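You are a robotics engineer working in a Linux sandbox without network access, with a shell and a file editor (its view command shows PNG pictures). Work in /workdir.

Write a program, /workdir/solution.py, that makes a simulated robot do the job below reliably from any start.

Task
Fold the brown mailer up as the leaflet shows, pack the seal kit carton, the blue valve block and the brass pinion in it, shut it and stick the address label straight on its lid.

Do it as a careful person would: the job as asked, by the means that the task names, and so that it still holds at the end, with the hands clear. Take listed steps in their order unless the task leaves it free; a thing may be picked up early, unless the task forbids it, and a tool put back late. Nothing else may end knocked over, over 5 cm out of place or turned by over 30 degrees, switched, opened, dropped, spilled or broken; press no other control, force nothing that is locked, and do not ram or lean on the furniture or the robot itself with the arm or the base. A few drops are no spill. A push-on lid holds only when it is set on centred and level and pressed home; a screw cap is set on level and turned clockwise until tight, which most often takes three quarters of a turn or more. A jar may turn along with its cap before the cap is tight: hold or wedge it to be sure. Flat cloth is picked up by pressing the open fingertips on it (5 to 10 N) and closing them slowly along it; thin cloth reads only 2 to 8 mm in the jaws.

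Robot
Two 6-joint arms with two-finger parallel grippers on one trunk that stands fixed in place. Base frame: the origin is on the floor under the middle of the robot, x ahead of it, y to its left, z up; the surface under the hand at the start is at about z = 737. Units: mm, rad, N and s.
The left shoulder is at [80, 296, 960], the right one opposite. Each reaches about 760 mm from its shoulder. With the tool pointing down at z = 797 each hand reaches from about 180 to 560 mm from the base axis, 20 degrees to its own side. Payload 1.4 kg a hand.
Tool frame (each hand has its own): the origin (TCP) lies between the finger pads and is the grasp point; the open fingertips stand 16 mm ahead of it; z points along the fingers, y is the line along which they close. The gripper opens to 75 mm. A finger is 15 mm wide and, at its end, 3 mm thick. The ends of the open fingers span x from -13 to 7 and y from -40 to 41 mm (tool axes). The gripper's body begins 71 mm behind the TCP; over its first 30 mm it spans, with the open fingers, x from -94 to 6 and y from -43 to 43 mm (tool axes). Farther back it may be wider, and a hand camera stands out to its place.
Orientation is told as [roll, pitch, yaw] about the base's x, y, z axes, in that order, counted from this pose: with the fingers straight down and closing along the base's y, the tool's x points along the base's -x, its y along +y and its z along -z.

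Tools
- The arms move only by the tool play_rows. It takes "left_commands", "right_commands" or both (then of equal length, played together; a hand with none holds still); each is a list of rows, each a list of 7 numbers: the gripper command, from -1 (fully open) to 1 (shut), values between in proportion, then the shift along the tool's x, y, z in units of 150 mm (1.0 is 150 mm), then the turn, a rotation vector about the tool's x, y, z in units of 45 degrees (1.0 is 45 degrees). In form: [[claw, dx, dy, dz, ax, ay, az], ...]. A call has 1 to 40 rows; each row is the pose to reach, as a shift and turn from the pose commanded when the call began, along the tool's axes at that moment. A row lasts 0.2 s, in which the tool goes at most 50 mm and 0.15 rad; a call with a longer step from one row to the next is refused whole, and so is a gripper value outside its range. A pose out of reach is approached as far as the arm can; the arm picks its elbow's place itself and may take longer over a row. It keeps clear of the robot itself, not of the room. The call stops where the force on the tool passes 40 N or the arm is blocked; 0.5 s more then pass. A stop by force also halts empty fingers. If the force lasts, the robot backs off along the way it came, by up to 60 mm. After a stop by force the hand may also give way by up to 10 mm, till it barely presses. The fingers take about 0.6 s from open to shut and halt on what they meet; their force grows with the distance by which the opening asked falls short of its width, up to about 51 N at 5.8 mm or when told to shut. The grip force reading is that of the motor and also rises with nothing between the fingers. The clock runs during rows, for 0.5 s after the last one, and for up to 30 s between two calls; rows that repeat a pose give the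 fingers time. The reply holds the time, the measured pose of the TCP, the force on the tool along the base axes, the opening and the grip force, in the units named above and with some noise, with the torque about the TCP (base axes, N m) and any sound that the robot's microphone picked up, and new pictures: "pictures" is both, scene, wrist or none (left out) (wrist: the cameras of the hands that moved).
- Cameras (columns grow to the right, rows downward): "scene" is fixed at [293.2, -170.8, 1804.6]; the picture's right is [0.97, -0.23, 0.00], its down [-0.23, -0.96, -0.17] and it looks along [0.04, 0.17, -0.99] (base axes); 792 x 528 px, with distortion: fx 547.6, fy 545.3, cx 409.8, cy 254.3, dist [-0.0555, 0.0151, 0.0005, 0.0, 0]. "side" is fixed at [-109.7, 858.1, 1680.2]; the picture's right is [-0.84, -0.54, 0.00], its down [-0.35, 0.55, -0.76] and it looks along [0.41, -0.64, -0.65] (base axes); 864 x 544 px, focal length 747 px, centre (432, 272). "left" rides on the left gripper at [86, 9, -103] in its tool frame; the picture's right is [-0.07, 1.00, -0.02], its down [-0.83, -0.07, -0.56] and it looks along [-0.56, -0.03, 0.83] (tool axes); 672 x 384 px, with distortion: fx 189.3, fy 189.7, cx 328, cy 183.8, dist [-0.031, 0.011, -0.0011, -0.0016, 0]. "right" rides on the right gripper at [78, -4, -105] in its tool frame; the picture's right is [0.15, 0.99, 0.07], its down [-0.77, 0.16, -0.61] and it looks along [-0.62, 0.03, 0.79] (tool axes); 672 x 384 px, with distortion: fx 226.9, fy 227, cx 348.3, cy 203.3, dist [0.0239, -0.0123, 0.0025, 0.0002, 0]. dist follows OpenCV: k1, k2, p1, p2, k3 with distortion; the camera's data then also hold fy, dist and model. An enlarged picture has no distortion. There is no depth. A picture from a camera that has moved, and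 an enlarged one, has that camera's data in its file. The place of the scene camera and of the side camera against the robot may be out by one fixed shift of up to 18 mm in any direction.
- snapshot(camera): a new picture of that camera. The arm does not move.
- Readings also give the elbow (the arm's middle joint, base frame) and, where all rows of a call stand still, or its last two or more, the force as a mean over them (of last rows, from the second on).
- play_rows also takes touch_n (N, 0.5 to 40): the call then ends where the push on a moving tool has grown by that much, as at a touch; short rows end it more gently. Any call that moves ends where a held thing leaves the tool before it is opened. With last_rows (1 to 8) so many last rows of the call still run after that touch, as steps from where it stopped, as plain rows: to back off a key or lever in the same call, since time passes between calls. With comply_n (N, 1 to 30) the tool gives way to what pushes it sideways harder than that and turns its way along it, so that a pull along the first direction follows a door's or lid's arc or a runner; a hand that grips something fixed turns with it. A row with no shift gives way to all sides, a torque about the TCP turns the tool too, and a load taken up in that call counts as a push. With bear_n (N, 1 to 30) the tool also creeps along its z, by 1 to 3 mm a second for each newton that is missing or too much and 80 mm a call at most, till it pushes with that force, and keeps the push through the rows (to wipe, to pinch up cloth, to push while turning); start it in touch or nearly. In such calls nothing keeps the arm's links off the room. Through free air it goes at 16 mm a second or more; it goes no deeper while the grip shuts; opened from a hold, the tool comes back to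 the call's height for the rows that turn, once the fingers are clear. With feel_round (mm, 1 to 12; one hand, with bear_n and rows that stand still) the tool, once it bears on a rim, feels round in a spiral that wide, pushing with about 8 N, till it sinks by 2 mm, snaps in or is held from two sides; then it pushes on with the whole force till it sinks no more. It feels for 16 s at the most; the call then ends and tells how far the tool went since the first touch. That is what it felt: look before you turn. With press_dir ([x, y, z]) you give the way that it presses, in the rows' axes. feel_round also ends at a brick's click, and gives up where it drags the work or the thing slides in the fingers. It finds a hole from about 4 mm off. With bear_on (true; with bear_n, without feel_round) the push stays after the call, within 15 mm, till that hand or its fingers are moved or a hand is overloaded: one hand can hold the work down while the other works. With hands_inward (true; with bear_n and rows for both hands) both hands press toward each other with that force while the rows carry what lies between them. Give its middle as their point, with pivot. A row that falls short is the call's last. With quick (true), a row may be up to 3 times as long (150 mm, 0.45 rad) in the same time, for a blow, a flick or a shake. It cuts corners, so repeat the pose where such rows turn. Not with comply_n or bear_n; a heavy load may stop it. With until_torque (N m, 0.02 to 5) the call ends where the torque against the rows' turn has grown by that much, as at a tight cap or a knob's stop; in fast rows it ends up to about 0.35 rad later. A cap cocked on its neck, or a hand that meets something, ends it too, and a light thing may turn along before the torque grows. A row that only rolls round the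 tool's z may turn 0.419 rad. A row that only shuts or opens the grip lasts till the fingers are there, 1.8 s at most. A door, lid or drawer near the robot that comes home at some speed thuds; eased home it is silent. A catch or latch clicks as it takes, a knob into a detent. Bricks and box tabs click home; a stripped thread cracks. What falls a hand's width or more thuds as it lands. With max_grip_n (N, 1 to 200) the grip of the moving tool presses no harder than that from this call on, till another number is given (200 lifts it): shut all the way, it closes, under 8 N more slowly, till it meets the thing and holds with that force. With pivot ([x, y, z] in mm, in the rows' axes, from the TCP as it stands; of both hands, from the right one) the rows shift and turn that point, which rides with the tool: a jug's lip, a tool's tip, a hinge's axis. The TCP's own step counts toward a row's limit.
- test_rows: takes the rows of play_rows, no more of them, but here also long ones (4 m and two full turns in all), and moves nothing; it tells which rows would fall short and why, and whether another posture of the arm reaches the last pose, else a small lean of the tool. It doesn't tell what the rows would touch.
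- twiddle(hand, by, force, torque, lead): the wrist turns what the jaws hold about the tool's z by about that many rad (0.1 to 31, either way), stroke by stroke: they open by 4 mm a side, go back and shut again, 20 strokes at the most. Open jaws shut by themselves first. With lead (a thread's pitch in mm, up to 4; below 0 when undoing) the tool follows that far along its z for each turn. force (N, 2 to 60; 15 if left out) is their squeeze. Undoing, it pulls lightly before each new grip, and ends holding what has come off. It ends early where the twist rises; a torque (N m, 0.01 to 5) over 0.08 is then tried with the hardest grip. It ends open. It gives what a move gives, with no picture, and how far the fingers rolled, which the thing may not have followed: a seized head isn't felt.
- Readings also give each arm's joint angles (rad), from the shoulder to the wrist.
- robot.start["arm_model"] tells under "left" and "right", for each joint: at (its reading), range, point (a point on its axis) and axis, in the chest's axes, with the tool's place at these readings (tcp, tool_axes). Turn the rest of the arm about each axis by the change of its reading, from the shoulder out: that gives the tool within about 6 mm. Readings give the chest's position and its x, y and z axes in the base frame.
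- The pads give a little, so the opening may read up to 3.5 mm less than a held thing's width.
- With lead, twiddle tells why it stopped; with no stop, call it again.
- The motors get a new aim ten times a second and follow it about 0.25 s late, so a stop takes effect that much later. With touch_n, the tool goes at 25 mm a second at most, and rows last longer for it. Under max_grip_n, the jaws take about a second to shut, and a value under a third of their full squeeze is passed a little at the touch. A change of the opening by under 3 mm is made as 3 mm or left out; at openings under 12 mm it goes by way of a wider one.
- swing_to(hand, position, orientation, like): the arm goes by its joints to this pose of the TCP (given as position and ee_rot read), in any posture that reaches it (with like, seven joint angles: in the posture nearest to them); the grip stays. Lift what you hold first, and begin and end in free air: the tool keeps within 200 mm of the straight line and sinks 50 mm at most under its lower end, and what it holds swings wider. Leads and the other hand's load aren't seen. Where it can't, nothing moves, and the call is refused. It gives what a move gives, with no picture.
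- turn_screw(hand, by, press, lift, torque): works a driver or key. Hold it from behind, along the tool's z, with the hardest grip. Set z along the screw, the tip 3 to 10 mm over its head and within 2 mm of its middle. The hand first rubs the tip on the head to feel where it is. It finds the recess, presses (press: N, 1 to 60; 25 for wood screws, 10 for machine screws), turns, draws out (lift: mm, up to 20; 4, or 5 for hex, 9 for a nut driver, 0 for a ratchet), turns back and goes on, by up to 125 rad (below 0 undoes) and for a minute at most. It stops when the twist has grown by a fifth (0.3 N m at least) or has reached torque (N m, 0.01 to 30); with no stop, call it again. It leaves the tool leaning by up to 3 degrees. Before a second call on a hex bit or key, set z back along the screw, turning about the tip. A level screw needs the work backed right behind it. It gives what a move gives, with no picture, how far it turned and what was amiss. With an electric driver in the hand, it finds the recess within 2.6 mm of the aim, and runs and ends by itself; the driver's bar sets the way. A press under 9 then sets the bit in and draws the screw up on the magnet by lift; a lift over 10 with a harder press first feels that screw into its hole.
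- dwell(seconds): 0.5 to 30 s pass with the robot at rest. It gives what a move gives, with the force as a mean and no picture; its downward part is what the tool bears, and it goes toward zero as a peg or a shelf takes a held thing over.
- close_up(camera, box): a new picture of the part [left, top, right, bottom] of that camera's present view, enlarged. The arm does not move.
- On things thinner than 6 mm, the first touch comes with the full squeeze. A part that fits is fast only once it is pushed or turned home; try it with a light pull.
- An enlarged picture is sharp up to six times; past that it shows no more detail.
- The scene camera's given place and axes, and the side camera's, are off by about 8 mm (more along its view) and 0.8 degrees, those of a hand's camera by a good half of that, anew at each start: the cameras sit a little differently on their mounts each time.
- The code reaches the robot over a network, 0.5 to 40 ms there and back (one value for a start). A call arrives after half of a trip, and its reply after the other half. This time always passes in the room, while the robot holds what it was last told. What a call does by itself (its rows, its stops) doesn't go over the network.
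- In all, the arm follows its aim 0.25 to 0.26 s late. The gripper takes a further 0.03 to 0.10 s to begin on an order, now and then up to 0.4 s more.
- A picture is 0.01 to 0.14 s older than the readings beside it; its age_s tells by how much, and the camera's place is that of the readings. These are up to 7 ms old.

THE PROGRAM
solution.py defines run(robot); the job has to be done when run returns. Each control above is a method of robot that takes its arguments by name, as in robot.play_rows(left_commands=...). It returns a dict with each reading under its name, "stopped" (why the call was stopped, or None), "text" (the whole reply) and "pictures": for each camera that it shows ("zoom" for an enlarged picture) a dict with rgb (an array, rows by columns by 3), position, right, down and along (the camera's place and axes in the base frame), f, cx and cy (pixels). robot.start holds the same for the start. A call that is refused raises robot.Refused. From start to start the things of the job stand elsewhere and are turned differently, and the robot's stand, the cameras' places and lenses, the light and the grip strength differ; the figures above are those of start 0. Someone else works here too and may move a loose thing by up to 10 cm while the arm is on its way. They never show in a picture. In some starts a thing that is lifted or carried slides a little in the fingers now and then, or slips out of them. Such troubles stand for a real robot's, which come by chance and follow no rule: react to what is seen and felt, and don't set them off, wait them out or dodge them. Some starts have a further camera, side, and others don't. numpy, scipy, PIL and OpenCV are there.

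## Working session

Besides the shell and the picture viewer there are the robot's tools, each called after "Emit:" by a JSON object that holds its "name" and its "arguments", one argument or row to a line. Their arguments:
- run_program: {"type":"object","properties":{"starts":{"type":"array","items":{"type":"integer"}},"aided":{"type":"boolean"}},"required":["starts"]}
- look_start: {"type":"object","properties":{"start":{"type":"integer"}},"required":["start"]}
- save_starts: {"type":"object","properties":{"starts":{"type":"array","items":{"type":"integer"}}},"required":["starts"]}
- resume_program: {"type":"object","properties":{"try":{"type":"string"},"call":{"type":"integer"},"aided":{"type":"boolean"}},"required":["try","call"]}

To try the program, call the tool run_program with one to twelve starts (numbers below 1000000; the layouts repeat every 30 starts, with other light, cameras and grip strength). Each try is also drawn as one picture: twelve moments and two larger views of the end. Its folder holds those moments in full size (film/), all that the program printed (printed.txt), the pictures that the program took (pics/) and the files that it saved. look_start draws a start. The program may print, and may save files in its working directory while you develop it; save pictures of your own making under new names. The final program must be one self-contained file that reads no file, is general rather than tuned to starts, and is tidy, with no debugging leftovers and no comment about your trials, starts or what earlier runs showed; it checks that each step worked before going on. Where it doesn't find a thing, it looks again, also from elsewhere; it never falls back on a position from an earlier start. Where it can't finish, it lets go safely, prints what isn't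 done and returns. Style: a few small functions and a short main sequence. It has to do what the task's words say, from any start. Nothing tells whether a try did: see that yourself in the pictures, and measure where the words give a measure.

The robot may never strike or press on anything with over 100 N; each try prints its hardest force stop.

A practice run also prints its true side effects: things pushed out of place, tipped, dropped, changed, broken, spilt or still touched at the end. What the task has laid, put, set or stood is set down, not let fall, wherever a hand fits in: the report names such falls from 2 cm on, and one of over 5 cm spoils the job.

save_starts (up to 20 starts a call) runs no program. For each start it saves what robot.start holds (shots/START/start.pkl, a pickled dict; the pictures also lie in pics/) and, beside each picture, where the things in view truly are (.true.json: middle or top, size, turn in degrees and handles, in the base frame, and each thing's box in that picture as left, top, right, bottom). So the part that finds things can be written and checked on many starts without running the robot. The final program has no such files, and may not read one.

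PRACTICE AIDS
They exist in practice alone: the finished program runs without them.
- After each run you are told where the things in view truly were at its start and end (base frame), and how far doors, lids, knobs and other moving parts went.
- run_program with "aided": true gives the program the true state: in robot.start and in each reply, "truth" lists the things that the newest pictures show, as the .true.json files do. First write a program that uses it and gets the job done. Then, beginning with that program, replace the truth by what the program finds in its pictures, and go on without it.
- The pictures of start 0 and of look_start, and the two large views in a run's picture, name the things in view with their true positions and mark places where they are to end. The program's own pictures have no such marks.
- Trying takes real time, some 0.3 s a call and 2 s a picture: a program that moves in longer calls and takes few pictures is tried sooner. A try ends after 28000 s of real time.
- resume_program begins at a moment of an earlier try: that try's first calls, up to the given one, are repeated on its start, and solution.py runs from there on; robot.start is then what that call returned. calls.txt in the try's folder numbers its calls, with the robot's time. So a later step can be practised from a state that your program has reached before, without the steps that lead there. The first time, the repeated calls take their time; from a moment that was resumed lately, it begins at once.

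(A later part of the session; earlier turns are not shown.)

Emit:
{"name": "run_program", "arguments": {
  "starts": [201,98,86,94,101,102,103,104,105,106,107,114],
  "aided": true
}}

```text
start 201: the program ran to its end; ended at 722 s after 424 calls; force stops 0; side effects: sp seals was dropped, not set down; seal kit carton was let fall 13 cm into its place; picture: runs/090_start201/film.png
truly, at the start (base frame, mm): brown mailer middle [265.0, 191.0, 736.0], turned -111.0 degrees; seal kit carton middle [384.0, 546.0, 742.0], turned -26.0 degrees; brown mailer inside top [269.0, 190.0, 738.0], turned -111.0 degrees; blue valve block middle [125.0, 603.0, 743.0], turned 21.0 degrees; brass pinion middle [259.0, 638.0, 743.0], turned -5.0 degrees; address label middle [359.0, -210.0, 810.0], turned -84.0 degrees; brown mailer right back ear middle [311.0, 29.0, 736.0], turned to 0.0 degrees (shut 90.0, open 0.0); brown mailer right outer wall middle [213.0, 56.0, 736.0], turned to -0.0 degrees (shut 90.0, open 0.0); brown mailer right wall top middle [199.0, 19.0, 736.0], turned to 0.0 degrees (shut 90.0, open 0.0); brown mailer right inner wall middle [185.0, -18.0, 736.0], turned to 0.0 degrees (shut 90.0, open 0.0); brown mailer right lid wing middle [412.0, 2.0, 736.0], turned to 0.0 degrees (shut 90.0, open 0.0); brown mailer back wall middle [361.0, 155.0, 736.0], turned to -0.0 degrees (shut 90.0, open 0.0); brown mailer right front ear middle [122.0, 102.0, 736.0], turned to -0.0 degrees (shut 90.0, open 0.0); brown mailer lid middle [456.0, 118.0, 736.0], turned to -0.0 degrees (shut 90.0, open 0.0); label feeder middle [394.0, -206.0, 772.0], turned -84.0 degrees; brown mailer front wall middle [169.0, 228.0, 736.0], turned to 0.0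 degrees (shut 90.0, open 0.0)
truly, at the end (base frame, mm): brown mailer middle [458.0, 42.0, 736.0], turned -85.0 degrees; seal kit carton middle [454.0, 17.0, 745.0], turned 5.0 degrees; brown mailer inside top [462.0, 42.0, 738.0], turned -85.0 degrees; blue valve block middle [453.0, 456.0, 743.0], turned 22.0 degrees; brass pinion middle [259.0, 638.0, 743.0], turned -5.0 degrees; address label middle [359.0, -210.0, 810.0], turned -84.0 degrees
truly, parts that move: brown mailer right back ear turns from 90 (shut) to 0 (open) degrees: 0 at the start, 0 to 156.8 on the way, 89.6 at the end; brown mailer right outer wall turns from 90 (shut) to 0 (open) degrees: -0 at the start, -7.3 to 90.2 on the way, 89.7 at the end; brown mailer right wall top turns from 90 (shut) to 0 (open) degrees: 0 at the start, -1.8 to 99 on the way, 80.2 at the end; brown mailer right inner wall turns from 90 (shut) to 0 (open) degrees: 0 at the start, -1.2 to 105.6 on the way, 99.1 at the end; brown mailer right lid wing turns from 90 (shut) to 0 (open) degrees: 0 at the start, 0 to 0.4 on the way, 0.4 at the end; brown mailer back wall turns from 90 (shut) to 0 (open) degrees: -0 at the start, -0 to 89.3 on the way, 89.3 at the end; brown mailer right front ear turns from 90 (shut) to 0 (open) degrees: -0 at the start, -38.1 to 153.3 on the way, 89.6 at the end; brown mailer lid turns from 90 (shut) to 0 (open) degrees: -0 at the start, -0 to 0.3 on the way, 0.3 at the end

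start 98: the program ran to its end; ended at 523 s after 319 calls; force stops 0; side effects: none; picture: runs/090_start98/film.png
truly, at the start (base frame, mm): brown mailer middle [347.0, 216.0, 741.0], turned -86.0 degrees; seal kit carton middle [601.0, 447.0, 747.0], turned 86.0 degrees; brown mailer inside top [351.0, 216.0, 742.0], turned -86.0 degrees; blue valve block middle [457.0, 568.0, 747.0], turned -110.0 degrees; brass pinion middle [258.0, 573.0, 747.0], turned 55.0 degrees; address label middle [633.0, -50.0, 814.0], turned -107.0 degrees; brown mailer right front ear middle [255.0, 73.0, 741.0], turned to -0.0 degrees (shut 90.0, open 0.0); brown mailer right outer wall middle [357.0, 71.0, 741.0], turned to -0.0 degrees (shut 90.0, open 0.0); brown mailer right wall top middle [360.0, 31.0, 741.0], turned to 0.0 degrees (shut 90.0, open 0.0); brown mailer right inner wall middle [363.0, -8.0, 741.0], turned to 0.0 degrees (shut 90.0, open 0.0); brown mailer front wall middle [244.0, 208.0, 741.0], turned to 0.0 degrees (shut 90.0, open 0.0); brown mailer left outer wall middle [336.0, 360.0, 741.0], turned to 0.0 degrees (shut 90.0, open 0.0); brown mailer right back ear middle [458.0, 88.0, 741.0], turned to 0.0 degrees (shut 90.0, open 0.0); brown mailer left front ear middle [235.0, 343.0, 741.0], turned to -0.0 degrees (shut 90.0, open 0.0); brown mailer left wall top middle [333.0, 400.0, 741.0], turned to 0.0 degrees (shut 90.0, open 0.0); brown mailer left inner wall middle [330.0, 439.0, 741.0], turned to 0.0 degrees (shut 90.0, open 0.0)
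truly, at the end (base frame, mm): brown mailer middle [368.0, 188.0, 764.0], turned -109.0 degrees; seal kit carton middle [375.0, 560.0, 747.0], turned 36.0 degrees; brown mailer inside top [372.0, 186.0, 764.0], turned -109.0 degrees; blue valve block middle [457.0, 568.0, 747.0], turned -110.0 degrees; brass pinion middle [258.0, 573.0, 747.0], turned 55.0 degrees; address label middle [633.0, -50.0, 814.0], turned -107.0 degrees
truly, parts that move: brown mailer right front ear turns from 90 (shut) to 0 (open) degrees: -0 at the start, -18.4 to 155.5 on the way, 78.4 at the end; brown mailer right outer wall turns from 90 (shut) to 0 (open) degrees: -0 at the start, -0.8 to 5.3 on the way, 0.2 at the end; brown mailer right wall top turns from 90 (shut) to 0 (open) degrees: 0 at the start, 0 to 1.2 on the way, 0.7 at the end; brown mailer right inner wall turns from 90 (shut) to 0 (open) degrees: 0 at the start, 0 to 0 on the way, 0 at the end; brown mailer front wall turns from 90 (shut) to 0 (open) degrees: 0 at the start, 0 to 143.2 on the way, 78.4 at the end; brown mailer left outer wall turns from 90 (shut) to 0 (open) degrees: 0 at the start, -7.2 to 90.2 on the way, 49.7 at the end; brown mailer right back ear turns from 90 (shut) to 0 (open) degrees: 0 at the start, 0 to 157 on the way, 84.7 at the end; brown mailer left front ear turns from 90 (shut) to 0 (open) degrees: -0 at the start, -17 to 157.7 on the way, 88.2 at the end

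start 86: the program ran to its end; ended at 800 s after 505 calls; force stops 0; side effects: none; picture: runs/090_start86/film.png
truly, at the start (base frame, mm): brown mailer middle [433.0, -78.0, 737.0], turned -120.0 degrees; seal kit carton middle [518.0, 272.0, 743.0], turned -140.0 degrees; brown mailer inside top [436.0, -80.0, 738.0], turned -120.0 degrees; blue valve block middle [701.0, 46.0, 743.0], turned -153.0 degrees; brass pinion middle [405.0, 202.0, 744.0], turned -98.0 degrees; address label middle [463.0, -495.0, 810.0], turned -114.0 degrees; brown mailer right outer wall middle [361.0, -204.0, 737.0], turned to -0.0 degrees (shut 90.0, open 0.0); brown mailer right wall top middle [341.0, -238.0, 737.0], turned to 0.0 degrees (shut 90.0, open 0.0); brown mailer right front ear middle [277.0, -144.0, 737.0], turned to -0.0 degrees (shut 90.0, open 0.0); brown mailer right inner wall middle [321.0, -272.0, 737.0], turned to 0.0 degrees (shut 90.0, open 0.0); brown mailer right back ear middle [454.0, -246.0, 737.0], turned to 0.0 degrees (shut 90.0, open 0.0); brown mailer front wall middle [344.0, -27.0, 737.0], turned to 0.0 degrees (shut 90.0, open 0.0); brown mailer back wall middle [522.0, -129.0, 737.0], turned to -0.0 degrees (shut 90.0, open 0.0); brown mailer right lid wing middle [549.0, -288.0, 737.0], turned to 0.0 degrees (shut 90.0, open 0.0); brown mailer lid middle [610.0, -180.0, 737.0], turned to -0.0 degrees (shut 90.0, open 0.0); brown mailer left outer wall middle [505.0, 48.0, 737.0], turned to 0.0 degrees (shut 90.0, open 0.0)
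truly, at the end (base frame, mm): brown mailer middle [417.0, 6.0, 737.0], turned -85.0 degrees; seal kit carton middle [422.0, -36.0, 746.0], turned -175.0 degrees; brown mailer inside top [421.0, 6.0, 738.0], turned -85.0 degrees; blue valve block middle [416.0, 56.0, 746.0], turned -176.0 degrees; brass pinion middle [414.0, 14.0, 747.0], turned -92.0 degrees; address label middle [418.0, 4.0, 809.0], turned -86.0 degrees
truly, parts that move: brown mailer right outer wall turns from 90 (shut) to 0 (open) degrees: -0 at the start, -6.1 to 90.3 on the way, 89.7 at the end; brown mailer right wall top turns from 90 (shut) to 0 (open) degrees: 0 at the start, -1.3 to 99.3 on the way, 80.1 at the end; brown mailer right front ear turns from 90 (shut) to 0 (open) degrees: -0 at the start, -33.3 to 160.3 on the way, 89.6 at the end; brown mailer right inner wall turns from 90 (shut) to 0 (open) degrees: 0 at the start, -0.9 to 104.3 on the way, 99.3 at the end; brown mailer right back ear turns from 90 (shut) to 0 (open) degrees: 0 at the start, 0 to 154.8 on the way, 89.6 at the end; brown mailer front wall turns from 90 (shut) to 0 (open) degrees: 0 at the start, 0 to 148.3 on the way, 89.3 at the end; brown mailer back wall turns from 90 (shut) to 0 (open) degrees: -0 at the start, -0 to 91.1 on the way, 91 at the end; brown mailer right lid wing turns from 90 (shut) to 0 (open) degrees: 0 at the start, 0 to 172 on the way, 103.1 at the end

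start 94: the program ran to its end; ended at 744 s after 471 calls; force stops 0; side effects: none; picture: runs/090_start94/film.png
truly, at the start (base frame, mm): brown mailer middle [427.0, -112.0, 750.0], turned -112.0 degrees; seal kit carton middle [512.0, 262.0, 757.0], turned 62.0 degrees; brown mailer inside top [430.0, -114.0, 751.0], turned -112.0 degrees; blue valve block middle [604.0, 243.0, 756.0], turned -136.0 degrees; brass pinion middle [399.0, 267.0, 757.0], turned 166.0 degrees; address label middle [542.0, -454.0, 823.0], turned -140.0 degrees; brown mailer left front ear middle [384.0, 51.0, 750.0], turned to -0.0 degrees (shut 90.0, open 0.0); brown mailer front wall middle [332.0, -73.0, 750.0], turned to 0.0 degrees (shut 90.0, open 0.0); brown mailer left outer wall middle [482.0, 22.0, 750.0], turned to 0.0 degrees (shut 90.0, open 0.0); brown mailer left wall top middle [497.0, 58.0, 750.0], turned to 0.0 degrees (shut 90.0, open 0.0); brown mailer left inner wall middle [512.0, 95.0, 750.0], turned to 0.0 degrees (shut 90.0, open 0.0); brown mailer right inner wall middle [341.0, -320.0, 750.0], turned to 0.0 degrees (shut 90.0, open 0.0); brown mailer right wall top middle [356.0, -283.0, 750.0], turned to 0.0 degrees (shut 90.0, open 0.0); brown mailer right outer wall middle [371.0, -246.0, 750.0], turned to -0.0 degrees (shut 90.0, open 0.0); brown mailer left back ear middle [572.0, -26.0, 750.0], turned to 0.0 degrees (shut 90.0, open 0.0); brown mailer right front ear middle [281.0, -198.0, 750.0], turned to -0.0 degrees (shut 90.0, open 0.0)
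truly, at the end (base frame, mm): brown mailer middle [403.0, -5.0, 750.0], turned -81.0 degrees; seal kit carton middle [408.0, -47.0, 760.0], turned 9.0 degrees; brown mailer inside top [407.0, -4.0, 751.0], turned -81.0 degrees; blue valve block middle [396.0, 47.0, 759.0], turned -171.0 degrees; brass pinion middle [397.0, 5.0, 760.0], turned 93.0 degrees; address label middle [402.0, -7.0, 822.0], turned -81.0 degrees
truly, parts that move: brown mailer left front ear turns from 90 (shut) to 0 (open) degrees: -0 at the start, -35.5 to 156.2 on the way, 89.6 at the end; brown mailer front wall turns from 90 (shut) to 0 (open) degrees: 0 at the start, 0 to 148.7 on the way, 89.3 at the end; brown mailer left outer wall turns from 90 (shut) to 0 (open) degrees: 0 at the start, -6.1 to 90.2 on the way, 89.7 at the end; brown mailer left wall top turns from 90 (shut) to 0 (open) degrees: 0 at the start, -1.6 to 98.1 on the way, 83 at the end; brown mailer left inner wall turns from 90 (shut) to 0 (open) degrees: 0 at the start, -0.9 to 106.5 on the way, 96.4 at the end; brown mailer right inner wall turns from 90 (shut) to 0 (open) degrees: 0 at the start, -0.6 to 108.9 on the way, 95.3 at the end; brown mailer right wall top turns from 90 (shut) to 0 (open) degrees: 0 at the start, -1.1 to 99.4 on the way, 84.1 at the end; brown mailer right outer wall turns from 90 (shut) to 0 (open) degrees: -0 at the start, -5.5 to 90.3 on the way, 89.7 at the end

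start 101: the program ran to its end; ended at 753 s after 476 calls; force stops 0; side effects: none; picture: runs/090_start101/film.png
truly, at the start (base frame, mm): brown mailer middle [410.0, 33.0, 736.0], turned -107.0 degrees; seal kit carton middle [727.0, 216.0, 743.0], turned 135.0 degrees; brown mailer inside top [414.0, 32.0, 738.0], turned -107.0 degrees; blue valve block middle [365.0, 266.0, 743.0], turned -28.0 degrees; brass pinion middle [548.0, 351.0, 743.0], turned 35.0 degrees; address label middle [557.0, -424.0, 810.0], turned -86.0 degrees; brown mailer left front ear middle [353.0, 192.0, 736.0], turned to -0.0 degrees (shut 90.0, open 0.0); brown mailer left outer wall middle [453.0, 171.0, 736.0], turned to 0.0 degrees (shut 90.0, open 0.0); brown mailer left wall top middle [465.0, 210.0, 736.0], turned to 0.0 degrees (shut 90.0, open 0.0); brown mailer front wall middle [312.0, 63.0, 736.0], turned to 0.0 degrees (shut 90.0, open 0.0); brown mailer left inner wall middle [477.0, 247.0, 736.0], turned to 0.0 degrees (shut 90.0, open 0.0); brown mailer right front ear middle [273.0, -66.0, 736.0], turned to -0.0 degrees (shut 90.0, open 0.0); brown mailer right outer wall middle [367.0, -106.0, 736.0], turned to -0.0 degrees (shut 90.0, open 0.0); brown mailer right wall top middle [355.0, -144.0, 736.0], turned to 0.0 degrees (shut 90.0, open 0.0); brown mailer right inner wall middle [344.0, -181.0, 736.0], turned to 0.0 degrees (shut 90.0, open 0.0); brown mailer left back ear middle [547.0, 132.0, 736.0], turned to 0.0 degrees (shut 90.0, open 0.0)
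truly, at the end (base frame, mm): brown mailer middle [422.0, -20.0, 736.0], turned -92.0 degrees; seal kit carton middle [415.0, -60.0, 746.0], turned 177.0 degrees; brown mailer inside top [426.0, -20.0, 738.0], turned -92.0 degrees; blue valve block middle [426.0, 30.0, 746.0], turned -3.0 degrees; brass pinion middle [412.0, -5.0, 746.0], turned 8.0 degrees; address label middle [422.0, -21.0, 809.0], turned -91.0 degrees
truly, parts that move: brown mailer left front ear turns from 90 (shut) to 0 (open) degrees: -0 at the start, -37.9 to 158.1 on the way, 89.6 at the end; brown mailer left outer wall turns from 90 (shut) to 0 (open) degrees: 0 at the start, -4.5 to 90.2 on the way, 89.7 at the end; brown mailer left wall top turns from 90 (shut) to 0 (open) degrees: 0 at the start, -0.9 to 98 on the way, 83.2 at the end; brown mailer front wall turns from 90 (shut) to 0 (open) degrees: 0 at the start, 0 to 149.2 on the way, 89.3 at the end; brown mailer left inner wall turns from 90 (shut) to 0 (open) degrees: 0 at the start, -0.6 to 103.4 on the way, 96.2 at the end; brown mailer right front ear turns from 90 (shut) to 0 (open) degrees: -0 at the start, -37.8 to 159.6 on the way, 89.6 at the end; brown mailer right outer wall turns from 90 (shut) to 0 (open) degrees: -0 at the start, -6.7 to 90.3 on the way, 89.7 at the end; brown mailer right wall top turns from 90 (shut) to 0 (open) degrees: 0 at the start, -1.4 to 99.5 on the way, 83.5 at the end

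start 102: the program ran to its end; ended at 703 s after 442 calls; force stops 0; side effects: none; picture: runs/090_start102/film.png
truly, at the start (base frame, mm): brown mailer middle [384.0, 35.0, 740.0], turned -104.0 degrees; seal kit carton middle [296.0, 448.0, 747.0], turned 64.0 degrees; brown mailer inside top [388.0, 34.0, 742.0], turned -104.0 degrees; blue valve block middle [552.0, 380.0, 747.0], turned -43.0 degrees; brass pinion middle [458.0, 562.0, 747.0], turned -136.0 degrees; address label middle [471.0, -331.0, 814.0], turned -85.0 degrees; brown mailer front wall middle [284.0, 60.0, 740.0], turned to 0.0 degrees (shut 90.0, open 0.0); brown mailer right front ear middle [253.0, -72.0, 740.0], turned to -0.0 degrees (shut 90.0, open 0.0); brown mailer left front ear middle [318.0, 191.0, 740.0], turned to -0.0 degrees (shut 90.0, open 0.0); brown mailer right outer wall middle [350.0, -106.0, 740.0], turned to -0.0 degrees (shut 90.0, open 0.0); brown mailer left inner wall middle [438.0, 253.0, 740.0], turned to 0.0 degrees (shut 90.0, open 0.0); brown mailer left wall top middle [428.0, 215.0, 740.0], turned to 0.0 degrees (shut 90.0, open 0.0); brown mailer right wall top middle [340.0, -144.0, 740.0], turned to 0.0 degrees (shut 90.0, open 0.0); brown mailer left outer wall middle [419.0, 176.0, 740.0], turned to 0.0 degrees (shut 90.0, open 0.0); brown mailer right inner wall middle [331.0, -183.0, 740.0], turned to 0.0 degrees (shut 90.0, open 0.0); brown mailer back wall middle [484.0, 11.0, 740.0], turned to -0.0 degrees (shut 90.0, open 0.0)
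truly, at the end (base frame, mm): brown mailer middle [427.0, -22.0, 740.0], turned -91.0 degrees; seal kit carton middle [424.0, -65.0, 750.0], turned 0.0 degrees; brown mailer inside top [431.0, -22.0, 742.0], turned -91.0 degrees; blue valve block middle [424.0, 30.0, 750.0], turned -3.0 degrees; brass pinion middle [414.0, -3.0, 750.0], turned 160.0 degrees; address label middle [429.0, -22.0, 813.0], turned -90.0 degrees
truly, parts that move: brown mailer front wall turns from 90 (shut) to 0 (open) degrees: 0 at the start, 0 to 149.5 on the way, 89.3 at the end; brown mailer right front ear turns from 90 (shut) to 0 (open) degrees: -0 at the start, -38.4 to 158.8 on the way, 89.6 at the end; brown mailer left front ear turns from 90 (shut) to 0 (open) degrees: -0 at the start, -38.5 to 156.6 on the way, 89.6 at the end; brown mailer right outer wall turns from 90 (shut) to 0 (open) degrees: -0 at the start, -7 to 90.3 on the way, 89.7 at the end; brown mailer left inner wall turns from 90 (shut) to 0 (open) degrees: 0 at the start, -1.1 to 110.6 on the way, 100.3 at the end; brown mailer left wall top turns from 90 (shut) to 0 (open) degrees: 0 at the start, -1.5 to 87.9 on the way, 79 at the end; brown mailer right wall top turns from 90 (shut) to 0 (open) degrees: 0 at the start, -1.5 to 99.5 on the way, 84.2 at the end; brown mailer left outer wall turns from 90 (shut) to 0 (open) degrees: 0 at the start, -6.3 to 90.3 on the way, 89.7 at the end

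start 103: the program ran to its end; ended at 821 s after 528 calls; force stops 0; side effects: none; picture: runs/090_start103/film.png
truly, at the start (base frame, mm): brown mailer middle [393.0, 132.0, 734.0], turned -92.0 degrees; seal kit carton middle [435.0, 606.0, 741.0], turned 18.0 degrees; brown mailer inside top [397.0, 132.0, 736.0], turned -92.0 degrees; blue valve block middle [522.0, 374.0, 740.0], turned -59.0 degrees; brass pinion middle [489.0, 482.0, 741.0], turned 99.0 degrees; address label middle [695.0, -192.0, 808.0], turned -50.0 degrees; brown mailer right front ear middle [287.0, 0.0, 734.0], turned to -0.0 degrees (shut 90.0, open 0.0); brown mailer right outer wall middle [389.0, -13.0, 734.0], turned to -0.0 degrees (shut 90.0, open 0.0); brown mailer front wall middle [290.0, 135.0, 734.0], turned to 0.0 degrees (shut 90.0, open 0.0); brown mailer right wall top middle [388.0, -53.0, 734.0], turned to 0.0 degrees (shut 90.0, open 0.0); brown mailer right inner wall middle [386.0, -92.0, 734.0], turned to 0.0 degrees (shut 90.0, open 0.0); brown mailer right back ear middle [491.0, -6.0, 734.0], turned to 0.0 degrees (shut 90.0, open 0.0); brown mailer back wall middle [496.0, 129.0, 734.0], turned to -0.0 degrees (shut 90.0, open 0.0); brown mailer left front ear middle [296.0, 270.0, 734.0], turned to -0.0 degrees (shut 90.0, open 0.0); brown mailer left outer wall middle [398.0, 277.0, 734.0], turned to 0.0 degrees (shut 90.0, open 0.0); brown mailer left inner wall middle [400.0, 356.0, 734.0], turned to 0.0 degrees (shut 90.0, open 0.0)
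truly, at the end (base frame, mm): brown mailer middle [443.0, 22.0, 734.0], turned -78.0 degrees; seal kit carton middle [444.0, -22.0, 744.0], turned 11.0 degrees; brown mailer inside top [447.0, 22.0, 736.0], turned -78.0 degrees; blue valve block middle [435.0, 74.0, 743.0], turned 11.0 degrees; brass pinion middle [429.0, 35.0, 744.0], turned 64.0 degrees; address label middle [444.0, 20.0, 807.0], turned -78.0 degrees
truly, parts that move: brown mailer right front ear turns from 90 (shut) to 0 (open) degrees: -0 at the start, -20.2 to 157.8 on the way, 89.6 at the end; brown mailer right outer wall turns from 90 (shut) to 0 (open) degrees: -0 at the start, -6.9 to 90.3 on the way, 89.7 at the end; brown mailer front wall turns from 90 (shut) to 0 (open) degrees: 0 at the start, 0 to 143.9 on the way, 89.4 at the end; brown mailer right wall top turns from 90 (shut) to 0 (open) degrees: 0 at the start, -1.5 to 99.5 on the way, 80.4 at the end; brown mailer right inner wall turns from 90 (shut) to 0 (open) degrees: 0 at the start, -1 to 104.2 on the way, 99 at the end; brown mailer right back ear turns from 90 (shut) to 0 (open) degrees: 0 at the start, 0 to 156.1 on the way, 89.6 at the end; brown mailer back wall turns from 90 (shut) to 0 (open) degrees: -0 at the start, -0 to 91.1 on the way, 90.9 at the end; brown mailer left front ear turns from 90 (shut) to 0 (open) degrees: -0 at the start, -21.5 to 156.9 on the way, 89.6 at the end

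start 104: the program ran to its end; ended at 779 s after 497 calls; force stops 0; side effects: none; picture: runs/090_start104/film.png
truly, at the start (base frame, mm): brown mailer middle [363.0, 14.0, 742.0], turned -71.0 degrees; seal kit carton middle [321.0, 329.0, 749.0], turned -116.0 degrees; brown mailer inside top [367.0, 15.0, 744.0], turned -71.0 degrees; blue valve block middle [248.0, 364.0, 749.0], turned -90.0 degrees; brass pinion middle [452.0, 252.0, 749.0], turned -105.0 degrees; address label middle [494.0, -359.0, 816.0], turned -52.0 degrees; brown mailer left inner wall middle [291.0, 226.0, 742.0], turned to 0.0 degrees (shut 90.0, open 0.0); brown mailer left wall top middle [304.0, 189.0, 742.0], turned to 0.0 degrees (shut 90.0, open 0.0); brown mailer left outer wall middle [317.0, 151.0, 742.0], turned to 0.0 degrees (shut 90.0, open 0.0); brown mailer left back ear middle [416.0, 174.0, 742.0], turned to 0.0 degrees (shut 90.0, open 0.0); brown mailer left front ear middle [224.0, 109.0, 742.0], turned to -0.0 degrees (shut 90.0, open 0.0); label feeder middle [522.0, -337.0, 778.0], turned -52.0 degrees; brown mailer left lid wing middle [518.0, 198.0, 742.0], turned to 0.0 degrees (shut 90.0, open 0.0); brown mailer right inner wall middle [435.0, -199.0, 742.0], turned to 0.0 degrees (shut 90.0, open 0.0); brown mailer back wall middle [461.0, 47.0, 742.0], turned to -0.0 degrees (shut 90.0, open 0.0); brown mailer right front ear middle [310.0, -147.0, 742.0], turned to -0.0 degrees (shut 90.0, open 0.0)
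truly, at the end (base frame, mm): brown mailer middle [447.0, 36.0, 742.0], turned -75.0 degrees; seal kit carton middle [456.0, -8.0, 752.0], turned -166.0 degrees; brown mailer inside top [451.0, 37.0, 744.0], turned -75.0 degrees; blue valve block middle [441.0, 83.0, 752.0], turned -166.0 degrees; brass pinion middle [441.0, 42.0, 752.0], turned -139.0 degrees; address label middle [448.0, 34.0, 815.0], turned -76.0 degrees
truly, parts that move: brown mailer left inner wall turns from 90 (shut) to 0 (open) degrees: 0 at the start, -1.1 to 108.7 on the way, 95 at the end; brown mailer left wall top turns from 90 (shut) to 0 (open) degrees: 0 at the start, -1.6 to 98.2 on the way, 84.4 at the end; brown mailer left outer wall turns from 90 (shut) to 0 (open) degrees: 0 at the start, -6 to 90.3 on the way, 89.7 at the end; brown mailer left back ear turns from 90 (shut) to 0 (open) degrees: 0 at the start, 0 to 155.8 on the way, 89.6 at the end; brown mailer left front ear turns from 90 (shut) to 0 (open) degrees: -0 at the start, -43.5 to 155.3 on the way, 89.6 at the end; brown mailer left lid wing turns from 90 (shut) to 0 (open) degrees: 0 at the start, -1.4 to 172 on the way, 103.1 at the end; brown mailer right inner wall turns from 90 (shut) to 0 (open) degrees: 0 at the start, -0.7 to 107.2 on the way, 99 at the end; brown mailer back wall turns from 90 (shut) to 0 (open) degrees: -0 at the start, -0 to 91.1 on the way, 91 at the end

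start 105: the program ran to its end; ended at 748 s after 476 calls; force stops 0; side effects: none; picture: runs/090_start105/film.png
truly, at the start (base frame, mm): brown mailer middle [370.0, 93.0, 742.0], turned -89.0 degrees; seal kit carton middle [642.0, 348.0, 748.0], turned 19.0 degrees; brown mailer inside top [374.0, 93.0, 743.0], turned -89.0 degrees; blue valve block middle [472.0, 306.0, 749.0], turned 133.0 degrees; brass pinion middle [410.0, 445.0, 748.0], turned -44.0 degrees; address label middle [349.0, -419.0, 815.0], turned -71.0 degrees; brown mailer right front ear middle [272.0, -45.0, 742.0], turned to -0.0 degrees (shut 90.0, open 0.0); brown mailer front wall middle [267.0, 90.0, 742.0], turned to 0.0 degrees (shut 90.0, open 0.0); brown mailer right outer wall middle [374.0, -52.0, 742.0], turned to -0.0 degrees (shut 90.0, open 0.0); brown mailer right wall top middle [375.0, -92.0, 742.0], turned to 0.0 degrees (shut 90.0, open 0.0); brown mailer left inner wall middle [364.0, 317.0, 742.0], turned to 0.0 degrees (shut 90.0, open 0.0); brown mailer left wall top middle [365.0, 277.0, 742.0], turned to 0.0 degrees (shut 90.0, open 0.0); brown mailer right inner wall middle [376.0, -131.0, 742.0], turned to 0.0 degrees (shut 90.0, open 0.0); brown mailer left outer wall middle [366.0, 238.0, 742.0], turned to 0.0 degrees (shut 90.0, open 0.0); brown mailer left front ear middle [265.0, 225.0, 742.0], turned to -0.0 degrees (shut 90.0, open 0.0); brown mailer right back ear middle [475.0, -40.0, 742.0], turned to 0.0 degrees (shut 90.0, open 0.0)
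truly, at the end (base frame, mm): brown mailer middle [437.0, 21.0, 742.0], turned -75.0 degrees; seal kit carton middle [452.0, -23.0, 751.0], turned 16.0 degrees; brown mailer inside top [441.0, 22.0, 743.0], turned -75.0 degrees; blue valve block middle [424.0, 69.0, 752.0], turned -165.0 degrees; brass pinion middle [435.0, 26.0, 751.0], turned -74.0 degrees; address label middle [432.0, 21.0, 814.0], turned -74.0 degrees; label feeder middle [382.0, -408.0, 778.0], turned -71.0 degrees
truly, parts that move: brown mailer right front ear turns from 90 (shut) to 0 (open) degrees: -0 at the start, -30.7 to 156.9 on the way, 89.6 at the end; brown mailer front wall turns from 90 (shut) to 0 (open) degrees: 0 at the start, 0 to 148.3 on the way, 89.3 at the end; brown mailer right outer wall turns from 90 (shut) to 0 (open) degrees: -0 at the start, -7 to 90.3 on the way, 89.7 at the end; brown mailer right wall top turns from 90 (shut) to 0 (open) degrees: 0 at the start, -1.6 to 99.5 on the way, 80.4 at the end; brown mailer left inner wall turns from 90 (shut) to 0 (open) degrees: 0 at the start, -0.6 to 104.4 on the way, 96.8 at the end; brown mailer left wall top turns from 90 (shut) to 0 (open) degrees: 0 at the start, -1.2 to 98.2 on the way, 82.6 at the end; brown mailer right inner wall turns from 90 (shut) to 0 (open) degrees: 0 at the start, -1 to 104 on the way, 98.9 at the end; brown mailer left outer wall turns from 90 (shut) to 0 (open) degrees: 0 at the start, -6.2 to 90 on the way, 89.7 at the end

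start 106: the program ran to its end; ended at 832 s after 511 calls; force stops 0; side effects: none; picture: runs/090_start106/film.png
truly, at the start (base frame, mm): brown mailer middle [252.0, 132.0, 749.0], turned -73.0 degrees; seal kit carton middle [213.0, 532.0, 755.0], turned -9.0 degrees; brown mailer inside top [256.0, 133.0, 750.0], turned -73.0 degrees; blue valve block middle [458.0, 412.0, 756.0], turned 28.0 degrees; brass pinion middle [454.0, 484.0, 756.0], turned 26.0 degrees; address label middle [348.0, -360.0, 822.0], turned -63.0 degrees; brown mailer right outer wall middle [294.0, -7.0, 749.0], turned to -0.0 degrees (shut 90.0, open 0.0); brown mailer right wall top middle [305.0, -45.0, 749.0], turned to 0.0 degrees (shut 90.0, open 0.0); brown mailer right front ear middle [193.0, -27.0, 749.0], turned to -0.0 degrees (shut 90.0, open 0.0); brown mailer right back ear middle [388.0, 32.0, 749.0], turned to 0.0 degrees (shut 90.0, open 0.0); brown mailer right inner wall middle [316.0, -83.0, 749.0], turned to 0.0 degrees (shut 90.0, open 0.0); brown mailer front wall middle [153.0, 102.0, 749.0], turned to 0.0 degrees (shut 90.0, open 0.0); brown mailer back wall middle [351.0, 162.0, 749.0], turned to -0.0 degrees (shut 90.0, open 0.0); brown mailer left inner wall middle [187.0, 347.0, 749.0], turned to 0.0 degrees (shut 90.0, open 0.0); brown mailer left wall top middle [198.0, 309.0, 749.0], turned to 0.0 degrees (shut 90.0, open 0.0); brown mailer left back ear middle [310.0, 291.0, 749.0], turned to 0.0 degrees (shut 90.0, open 0.0)
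truly, at the end (base frame, mm): brown mailer middle [458.0, 13.0, 749.0], turned -76.0 degrees; seal kit carton middle [466.0, -29.0, 758.0], turned 14.0 degrees; brown mailer inside top [462.0, 14.0, 750.0], turned -76.0 degrees; blue valve block middle [442.0, 62.0, 759.0], turned 14.0 degrees; brass pinion middle [448.0, 25.0, 759.0], turned 8.0 degrees; address label middle [458.0, 11.0, 821.0], turned -75.0 degrees
truly, parts that move: brown mailer right outer wall turns from 90 (shut) to 0 (open) degrees: -0 at the start, -6.4 to 90.3 on the way, 89.6 at the end; brown mailer right wall top turns from 90 (shut) to 0 (open) degrees: 0 at the start, -1.6 to 99.4 on the way, 85.4 at the end; brown mailer right front ear turns from 90 (shut) to 0 (open) degrees: -0 at the start, -21.1 to 151.3 on the way, 89.6 at the end; brown mailer right back ear turns from 90 (shut) to 0 (open) degrees: 0 at the start, 0 to 157.3 on the way, 89.6 at the end; brown mailer right inner wall turns from 90 (shut) to 0 (open) degrees: 0 at the start, -0.9 to 108.6 on the way, 94 at the end; brown mailer front wall turns from 90 (shut) to 0 (open) degrees: 0 at the start, 0 to 144.5 on the way, 89.3 at the end; brown mailer back wall turns from 90 (shut) to 0 (open) degrees: -0 at the start, -0.1 to 91.1 on the way, 90.9 at the end; brown mailer left inner wall turns from 90 (shut) to 0 (open) degrees: 0 at the start, -0.5 to 111.5 on the way, 99.2 at the end

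start 107: the program ran to its end; ended at 291 s after 205 calls; force stops 0; side effects: sp box is still touched; sp box right front ear is still touched; picture: runs/090_start107/film.png
truly, at the start (base frame, mm): brown mailer middle [334.0, -25.0, 746.0], turned -76.0 degrees; seal kit carton middle [594.0, 393.0, 753.0], turned -43.0 degrees; brown mailer inside top [338.0, -24.0, 747.0], turned -76.0 degrees; blue valve block middle [390.0, 244.0, 752.0], turned -166.0 degrees; brass pinion middle [470.0, 312.0, 752.0], turned 55.0 degrees; address label middle [443.0, -427.0, 819.0], turned -101.0 degrees; brown mailer front wall middle [235.0, -50.0, 746.0], turned to 0.0 degrees (shut 90.0, open 0.0); brown mailer left inner wall middle [279.0, 192.0, 746.0], turned to 0.0 degrees (shut 90.0, open 0.0); brown mailer right front ear middle [269.0, -181.0, 746.0], turned to -0.0 degrees (shut 90.0, open 0.0); brown mailer left wall top middle [289.0, 154.0, 746.0], turned to 0.0 degrees (shut 90.0, open 0.0); brown mailer right outer wall middle [370.0, -166.0, 746.0], turned to -0.0 degrees (shut 90.0, open 0.0); brown mailer left outer wall middle [299.0, 116.0, 746.0], turned to 0.0 degrees (shut 90.0, open 0.0); brown mailer left back ear middle [400.0, 131.0, 746.0], turned to 0.0 degrees (shut 90.0, open 0.0); brown mailer left front ear middle [202.0, 81.0, 746.0], turned to -0.0 degrees (shut 90.0, open 0.0); brown mailer right wall top middle [380.0, -204.0, 746.0], turned to 0.0 degrees (shut 90.0, open 0.0); brown mailer back wall middle [434.0, 0.0, 746.0], turned to -0.0 degrees (shut 90.0, open 0.0)
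truly, at the end (base frame, mm): brown mailer middle [373.0, -36.0, 746.0], turned -70.0 degrees; seal kit carton middle [594.0, 393.0, 753.0], turned -43.0 degrees; brown mailer inside top [377.0, -34.0, 747.0], turned -70.0 degrees; blue valve block middle [431.0, 407.0, 752.0], turned -165.0 degrees; brass pinion middle [470.0, 312.0, 752.0], turned 55.0 degrees; address label middle [443.0, -427.0, 819.0], turned -101.0 degrees; brown mailer right front ear middle [320.0, -190.0, 765.0], turned to 40.2 degrees (shut 90.0, open 0.0); brown mailer left outer wall middle [324.0, 101.0, 746.0], turned to 0.0 degrees (shut 90.0, open 0.0); brown mailer front wall middle [276.0, -70.0, 746.0], turned to 0.0 degrees (shut 90.0, open 0.0); brown mailer left front ear middle [232.0, 58.0, 746.0], turned to 0.0 degrees (shut 90.0, open 0.0); brown mailer right outer wall middle [421.0, -172.0, 746.0], turned to -0.0 degrees (shut 90.0, open 0.0); brown mailer right wall top middle [435.0, -210.0, 746.0], turned to 0.1 degrees (shut 90.0, open 0.0); brown mailer left wall top middle [311.0, 138.0, 746.0], turned to 0.1 degrees (shut 90.0, open 0.0); brown mailer right inner wall middle [448.0, -247.0, 746.0], turned to 0.0 degrees (shut 90.0, open 0.0); brown mailer back wall middle [470.0, -1.0, 746.0], turned to -0.0 degrees (shut 90.0, open 0.0); brown mailer left back ear middle [424.0, 126.0, 746.0], turned to 0.0 degrees (shut 90.0, open 0.0)
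truly, parts that move: brown mailer front wall turns from 90 (shut) to 0 (open) degrees: 0 at the start, 0 to 0.1 on the way, 0 at the end; brown mailer left inner wall turns from 90 (shut) to 0 (open) degrees: 0 at the start, 0 to 0 on the way, -0 at the end; brown mailer right front ear turns from 90 (shut) to 0 (open) degrees: -0 at the start, -0 to 74.1 on the way, 40.2 at the end; brown mailer left wall top turns from 90 (shut) to 0 (open) degrees: 0 at the start, 0 to 0.1 on the way, 0.1 at the end; brown mailer right outer wall turns from 90 (shut) to 0 (open) degrees: -0 at the start, -0 to -0 on the way, -0 at the end; brown mailer left outer wall turns from 90 (shut) to 0 (open) degrees: 0 at the start, 0 to 0 on the way, 0 at the end; brown mailer left back ear turns from 90 (shut) to 0 (open) degrees: 0 at the start, 0 to 0 on the way, 0 at the end; brown mailer left front ear turns from 90 (shut) to 0 (open) degrees: -0 at the start, -0 to -0 on the way, 0 at the end

start 114: the program ran to its end; ended at 931 s after 582 calls; force stops 0; side effects: none; picture: runs/090_start114/film.png
truly, at the start (base frame, mm): brown mailer middle [428.0, 63.0, 742.0], turned -15.0 degrees; seal kit carton middle [248.0, 508.0, 749.0], turned 9.0 degrees; brown mailer inside top [429.0, 66.0, 743.0], turned -15.0 degrees; blue valve block middle [430.0, 522.0, 748.0], turned 170.0 degrees; brass pinion middle [283.0, 397.0, 748.0], turned 88.0 degrees; address label middle [339.0, -269.0, 815.0], turned -96.0 degrees; label feeder middle [374.0, -272.0, 778.0], turned -96.0 degrees; brown mailer left lid wing middle [362.0, 293.0, 742.0], turned to 0.0 degrees (shut 90.0, open 0.0); brown mailer left back ear middle [325.0, 196.0, 742.0], turned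 to 0.0 degrees (shut 90.0, open 0.0); brown mailer lid middle [482.0, 260.0, 742.0], turned to 0.0 degrees (shut 90.0, open 0.0); brown mailer tuck flap middle [508.0, 354.0, 742.0], turned to -0.0 degrees (shut 90.0, open 0.0); brown mailer back wall middle [455.0, 162.0, 742.0], turned to -0.0 degrees (shut 90.0, open 0.0); brown mailer left wall top middle [250.0, 111.0, 742.0], turned to 0.0 degrees (shut 90.0, open 0.0); brown mailer left outer wall middle [288.0, 101.0, 742.0], turned to 0.0 degrees (shut 90.0, open 0.0); brown mailer left inner wall middle [212.0, 122.0, 742.0], turned to 0.0 degrees (shut 90.0, open 0.0); brown mailer front wall middle [401.0, -37.0, 742.0], turned to 0.0 degrees (shut 90.0, open 0.0)
truly, at the end (base frame, mm): brown mailer middle [424.0, 20.0, 742.0], turned -90.0 degrees; seal kit carton middle [423.0, -23.0, 752.0], turned -1.0 degrees; brown mailer inside top [428.0, 20.0, 743.0], turned -90.0 degrees; blue valve block middle [425.0, 74.0, 751.0], turned -180.0 degrees; brass pinion middle [420.0, 32.0, 751.0], turned 5.0 degrees; address label middle [424.0, 19.0, 814.0], turned -90.0 degrees
truly, parts that move: brown mailer left lid wing turns from 90 (shut) to 0 (open) degrees: 0 at the start, 0 to 172 on the way, 103.2 at the end; brown mailer left back ear turns from 90 (shut) to 0 (open) degrees: 0 at the start, 0 to 158.2 on the way, 89.6 at the end; brown mailer lid turns from 90 (shut) to 0 (open) degrees: 0 at the start, -4.2 to 91.1 on the way, 91.1 at the end; brown mailer tuck flap turns from 90 (shut) to 0 (open) degrees: -0 at the start, -0.7 to 114.2 on the way, 88.6 at the end; brown mailer back wall turns from 90 (shut) to 0 (open) degrees: -0 at the start, -0 to 91.1 on the way, 91 at the end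; brown mailer left wall top turns from 90 (shut) to 0 (open) degrees: 0 at the start, -1.4 to 92.9 on the way, 80.9 at the end; brown mailer left outer wall turns from 90 (shut) to 0 (open) degrees: 0 at the start, -6 to 90.3 on the way, 89.7 at the end; brown mailer left inner wall turns from 90 (shut) to 0 (open) degrees: 0 at the start, -0.9 to 110.3 on the way, 98.4 at the end
```

```bash
cd /workdir && ls runs | tail -1; ./sm 090 230
```

```text
090_start98
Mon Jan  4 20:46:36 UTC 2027
# runs/090_start86: == end call 500, drags 1, lifts 6, presses 2
NOTE 11 11 stopped in row 11 (left hand): the held thing left the tool; the commanded pose is now the measured one
VERDICT label [ 0.8 -2.1 73.5] -1.0 2 lid [ 0. 0. 72.5] LIW=95 LLW=103 LWT=85 RIW=99 RLW=103 RWT=80
# runs/090_start94: == end call 466, drags 1, lifts 6, presses 2
VERDICT label [-1.3 -1.8 73.5] 0.0 2 lid [ 0.2 1. 72.5] LIW=96 LLW=103 LWT=83 RIW=95 RLW=103 RWT=84
# runs/090_start98: == rollL call 248, drags 1, lifts 5, presses 1
NOTE 2 2 right hand : row 2 (row 2: the arm can't take that pose from this posture; short by 4.0 mm and 0.0 rad)
NOTE 1 1 right hand : row 1 (row 1: the arm can't take that pose from this posture; short by 5.0 mm and 0.0 rad)
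NOTE 7 23 left hand : row 7 (row 7: joint 6 at its end (1 is at the shoulder); short by 25.0 mm and 0.0 rad)
NOTE leave a pose was out of reach
NOTE 9 9 left hand : row 9 (row 9: joint 6 at its end (1 is at the shoulder); short by 12.0 mm and 0.0 rad)
NOTE 2 3 left hand : row 2 (row 2: joint 6 at its end (1 is at the shoulder); short by 12.0 mm and 0.017 rad)
NOTE 2 11 right hand : row 2 (row 2: joint 4 at its end (1 is at the shoulder); short by 3.0 mm and 0.105 rad)
RETRY Failed('the tabs have not clicked home') carry_out:1640 first_side:1208 finish_side:1198 press_tabs:1188
RETRY Failed('the mailer is not to be seen as it should be') carry_out:1635 locate:640
EXC Failed('the mailer is not to be seen as it should be') carry_out:1635 locate:640
# runs/090_start101: == end call 471, drags 1, lifts 6, presses 2
VERDICT label [ 0. -1. 74.5] 1.0 2 lid [ 1. 0. 72.5] LIW=96 LLW=103 LWT=83 RIW=96 RLW=103 RWT=84
# runs/090_start102: == end call 437, drags 1, lifts 6, presses 2
NOTE 23 23 stopped in row 23 (left hand): the held thing left the tool; the commanded pose is now the measured one
VERDICT label [ 2. 0. 74.5] 1.0 2 lid [ 0. 0. 72.5] LIW=100 LLW=103 LWT=79 RIW=95 RLW=103 RWT=84
# runs/090_start103: == end call 522, drags 5, lifts 6, presses 2
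NOTE 7 12 stopped in row 7 (left hand): the held thing left the tool; the commanded pose is now the measured one
VERDICT label [ 0.6 -2.2 74.5] 0.0 2 lid [ 1. -0.2 72.5] LIW=97 LLW=103 LWT=83 RIW=99 RLW=103 RWT=80
# runs/090_start104: == end call 492, drags 2, lifts 6, presses 2
NOTE 7 14 stopped in row 7 (left hand): the held thing left the tool; the commanded pose is now the measured one
VERDICT label [ 0.4 -2.2 74.5] -1.0 2 lid [ 1. -0.3 72.5] LIW=95 LLW=103 LWT=84 RIW=99 RLW=103 RWT=80
# runs/090_start105: == end call 471, drags 3, lifts 6, presses 2
VERDICT label [-4.8 1.3 73.5] 1.0 2 lid [ 1. -0.3 71.5] LIW=97 LLW=103 LWT=83 RIW=99 RLW=103 RWT=80
# runs/090_start106: == end call 506, drags 3, lifts 6, presses 2
NOTE 23 23 stopped in row 23 (left hand): the held thing left the tool; the commanded pose is now the measured one
VERDICT label [-0.5 -1.9 73.5] 1.0 2 lid [ 0. 0. 72.5] LIW=99 LLW=103 LWT=80 RIW=94 RLW=103 RWT=85
# runs/090_start107: == front call 129, drags 2, lifts 7, presses 0
NOTE 13 18 stopped in row 13 (right hand): the arm was blocked; the commanded pose is now the measured one
RETRY Failed('stopped in row 13 (right hand): the arm was blocked; the commanded pose is now the measured one') carry_out:1640 raise_front:1061
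NOTE 13 18 stopped in row 13 (right hand): the arm was blocked; the commanded pose is now the measured one
RETRY Failed('stopped in row 13 (right hand): the arm was blocked; the commanded pose is now the measured one') carry_out:1640 raise_front:1061
EXC Failed('the fingers are 0 mm apart on the front ear') carry_out:1640 raise_front:1063 pinches:719
# runs/090_start114: == end call 577, drags 8, lifts 6, presses 2
VERDICT label [ 0. -1. 73.5] 0.0 2 lid [ 0. 0. 72.5] LIW=98 LLW=103 LWT=81 RIW=99 RLW=103 RWT=80
# runs/090_start201: == carton call 362, drags 3, lifts 6, presses 2
NOTE 9 9 right hand : row 9 (row 9: the arm would meet the robot's body; short by 6.0 mm and 0.017 rad)
NOTE 1 9 right hand : row 1 (row 1: the arm would meet the robot's body; short by 13.0 mm and 0.017 rad)
RETRY Failed('a pose was out of reach') lay_out:1629 make_room:950 drag:975
NOTE 7 7 right hand : row 7 (row 7: the arm would meet the robot's body; short by 6.0 mm and 0.017 rad)
NOTE 1 9 right hand : row 1 (row 1: the arm would meet the robot's body; short by 15.0 mm and 0.035 rad)
RETRY Failed('a pose was out of reach') lay_out:1629 make_room:950 drag:975
NOTE 7 7 right hand : row 7 (row 7: the arm would meet the robot's body; short by 6.0 mm and 0.017 rad)
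NOTE 6 9 right hand : row 6 (row 6: the arm would meet the robot's body; short by 15.0 mm and 0.0 rad)
RETRY Failed('a pose was out of reach') carry_out:1640 fold_front_ear:1102
NOTE 5 8 right hand : row 5 (row 5: the arm would meet the robot's body; short by 11.0 mm and 0.0 rad)
NOTE 12 16 left hand : row 12 (row 12: the arm would meet the other arm; short by 11.0 mm and 0.0 rad)
NOTE 1 4 left hand : row 1 (row 1: the arm would meet the other arm; short by 16.0 mm and 0.0 rad)
RETRY Failed('a pose was out of reach') carry_out:1640 stow:1382
NOTE 1 3 left hand : row 1 (row 1: the arm would meet the other arm; short by 27.0 mm and 0.0 rad)
RETRY Failed('the carton is not to be seen') carry_out:1638 fetch:1371 seek:805
EXC Failed('the carton is not to be seen') carry_out:1638 fetch:1371 seek:805
```

```bash
cd /workdir; sed -n '/^== survey/,/^== setup/p' runs/090_start107/log.txt | grep cal | cut -c1-220; grep -E "^plan|  cal" runs/090_start107/log.txt | tail -2 | cut -c1-220; ./lg 090_start107 front bend 200 | head -40
```

```text
== survey call 0
  cal 3798 13 [321.1 -29.9 749.9  14. ] [-12.9  -4.9   5.4   0. ] [-23.2  -3.9  -9.5   0.    0.1  -0. ] [ 0.1  0.3  0.1  2.2 -2.  -2.1] [-0.   0.3  0.6  2.2  1.6 -6.1]
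== setup call 38
plan (360,-40,20) 8a 8c (350,-40,5) 11 13 13 13 13c (410,0,0) 14 36 36 40 6 13 33
  cal 4582 15 [363.8 -39.5 747.1  19.4] [-10.2  -4.5   2.6  -0.6] [-21.2  -3.6 -13.    0.1   0.1  -0. ] [ 0.5  0.5 -0.1  2.7 -2.  -2. ] [-0.6  0.5  0.3  2.7  1.7 -6.6]
#### 090_start107
== front call 129
 loc k6 0.94 [364. -39. 19.] err [-0.1 0.1 -0. ]
[hold] 175 l=(-28,57,3 e 3,-2,0 w60 F1.5,-1.5,-19.3 N18) r=(-510,-353,212 e 1,1,1 w75 F-0.1,0.1,0.6 N2)
[edge] 181 l=(-27,54,4 e 2,1,-1 w60 F1.4,-5.9,-19.0 N17) r=(-93,-130,3 e -2,-2,-1 w70 F0.0,6.1,-3.6 N8)
[lift] 182 r=(-94,-113,45 e -1,3,2 w70 F-0.3,6.3,-1.3 N7) RFE=44
[rel] 184 l=(-27,57,3 e 2,-2,-0 w60 F1.5,-1.6,-19.5 N17) r=(-100,-167,48 e 0,2,2 w70 F-0.1,0.2,1.4 N1) RFE=17
NOTE 13 18 stopped in row 13 (right hand): the arm was blocked; the commanded pose is now the measured one
RETRY Failed('stopped in row 13 (right hand): the arm was blocked; the commanded pose is now the measured one') carry_out:1640 raise_front:1061
[exc] 187 l=(-24,50,8 e 0,0,0 w60 F0.0,0.0,0.0 N1) r=(-105,-162,20 e 0,0,0 w24 F0.0,0.0,0.0 N2)

 loc k7 0.96 [366. -40. 19.] err [-0.6 0.2 0.9]
[drag] 209 l=(2,143,2 e -2,-0,1 w0 F-2.3,0.9,-7.5 N9) r=(5,-139,1 e 0,2,2 w0 F-2.2,1.5,-7.2 N8) box=372,-35,746,20,0
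[drag] 210 l=(1,143,2 e -4,-0,1 w0 F-2.7,0.7,-7.7 N8) r=(4,-138,1 e 2,5,2 w0 F-2.0,2.0,-7.4 N8)
 loc k8 0.93 [360. -40. 19.] err [-0.3 -0.3 0.1]
[hold] 229 l=(-25,56,3 e 0,-1,0 w60 F1.3,-1.2,-18.7 N18) r=(-507,-354,212 e 0,3,1 w14 F0.1,0.2,0.6 N3)
[edge] 235 l=(-26,53,4 e 1,2,-1 w60 F1.3,-5.2,-18.1 N19) r=(-94,-125,3 e -1,-7,-1 w70 F0.1,5.6,-3.6 N7)
[lift] 237 r=(-95,-91,40 e -0,-16,5 w70 F-0.1,1.8,1.7 N2) RFE=66
[edge] 240 r=(-94,-123,3 e -1,-9,-1 w70 F0.2,5.5,-5.2 N6) RFE=30
[lift] 241 r=(-97,-84,38 e 2,-22,5 w70 F0.1,-0.2,2.4 N3) RFE=72
[edge] 244 r=(-93,-120,4 e -2,-12,-2 w70 F0.1,4.5,-3.1 N7) RFE=34
[lift] 246 r=(-96,-83,36 e 1,-21,4 w70 F-0.1,0.2,2.1 N6) RFE=74
[rel] 247 l=(-27,55,3 e 2,-0,0 w60 F1.3,-0.7,-18.4 N17) r=(-102,-165,47 e 2,-0,3 w70 F0.1,-0.2,2.4 N2) RFE=36
NOTE 13 18 stopped in row 13 (right hand): the arm was blocked; the commanded pose is now the measured one
RETRY Failed('stopped in row 13 (right hand): the arm was blocked; the commanded pose is now the measured one') carry_out:1640 raise_front:1061
[exc] 250 l=(-23,47,8 e 0,0,0 w60 F0.0,0.0,0.0 N1) r=(-104,-164,21 e 0,0,0 w24 F0.0,0.0,0.0 N1)

 loc k9 0.90 [362. -40. 19.] err [-0.6 0.2 -0. ]
[hold] 268 l=(-28,57,3 e 3,-2,-0 w60 F1.4,-1.5,-19.5 N16) r=(-509,-355,213 e 2,4,-0 w38 F0.0,0.3,-0.2 N4)
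[edge] 274 l=(-27,54,4 e 2,1,-1 w60 F1.3,-5.5,-18.7 N18) r=(-94,-121,4 e -1,-11,-2 w70 F0.1,4.8,-3.9 N8)
[lift] 276 r=(-96,-81,38 e 1,-23,4 w70 F0.1,-0.2,2.0 N6) RFE=74
[edge] 279 r=(-93,-131,2 e -2,-1,-0 w70 F0.1,6.5,-5.1 N9) RFE=37
[lift] 280 r=(-98,-89,43 e 3,-22,6 w70 F0.1,-0.2,3.2 N2) RFE=69
[edge] 284 r=(-93,-122,4 e -2,-10,-2 w70 F-0.1,4.7,-2.6 N7) RFE=37
[lift] 285 r=(-97,-82,36 e 2,-23,6 w70 F-0.1,-0.5,3.4 N2) RFE=74
[rel] 286 l=(-28,57,3 e 3,-2,0 w60 F1.4,-1.5,-19.3 N19) r=(-101,-165,47 e 1,-0,3 w70 F0.1,-0.1,2.0 N4) RFE=38
[pinch] 291 r=(-112,-137,21 e 1,1,3 w0 F-0.1,-0.4,1.2 N1) RFE=40
EXC Failed('the fingers are 0 mm apart on the front ear') carry_out:1640 raise_front:1063 pinches:719
[exc] 291 
```

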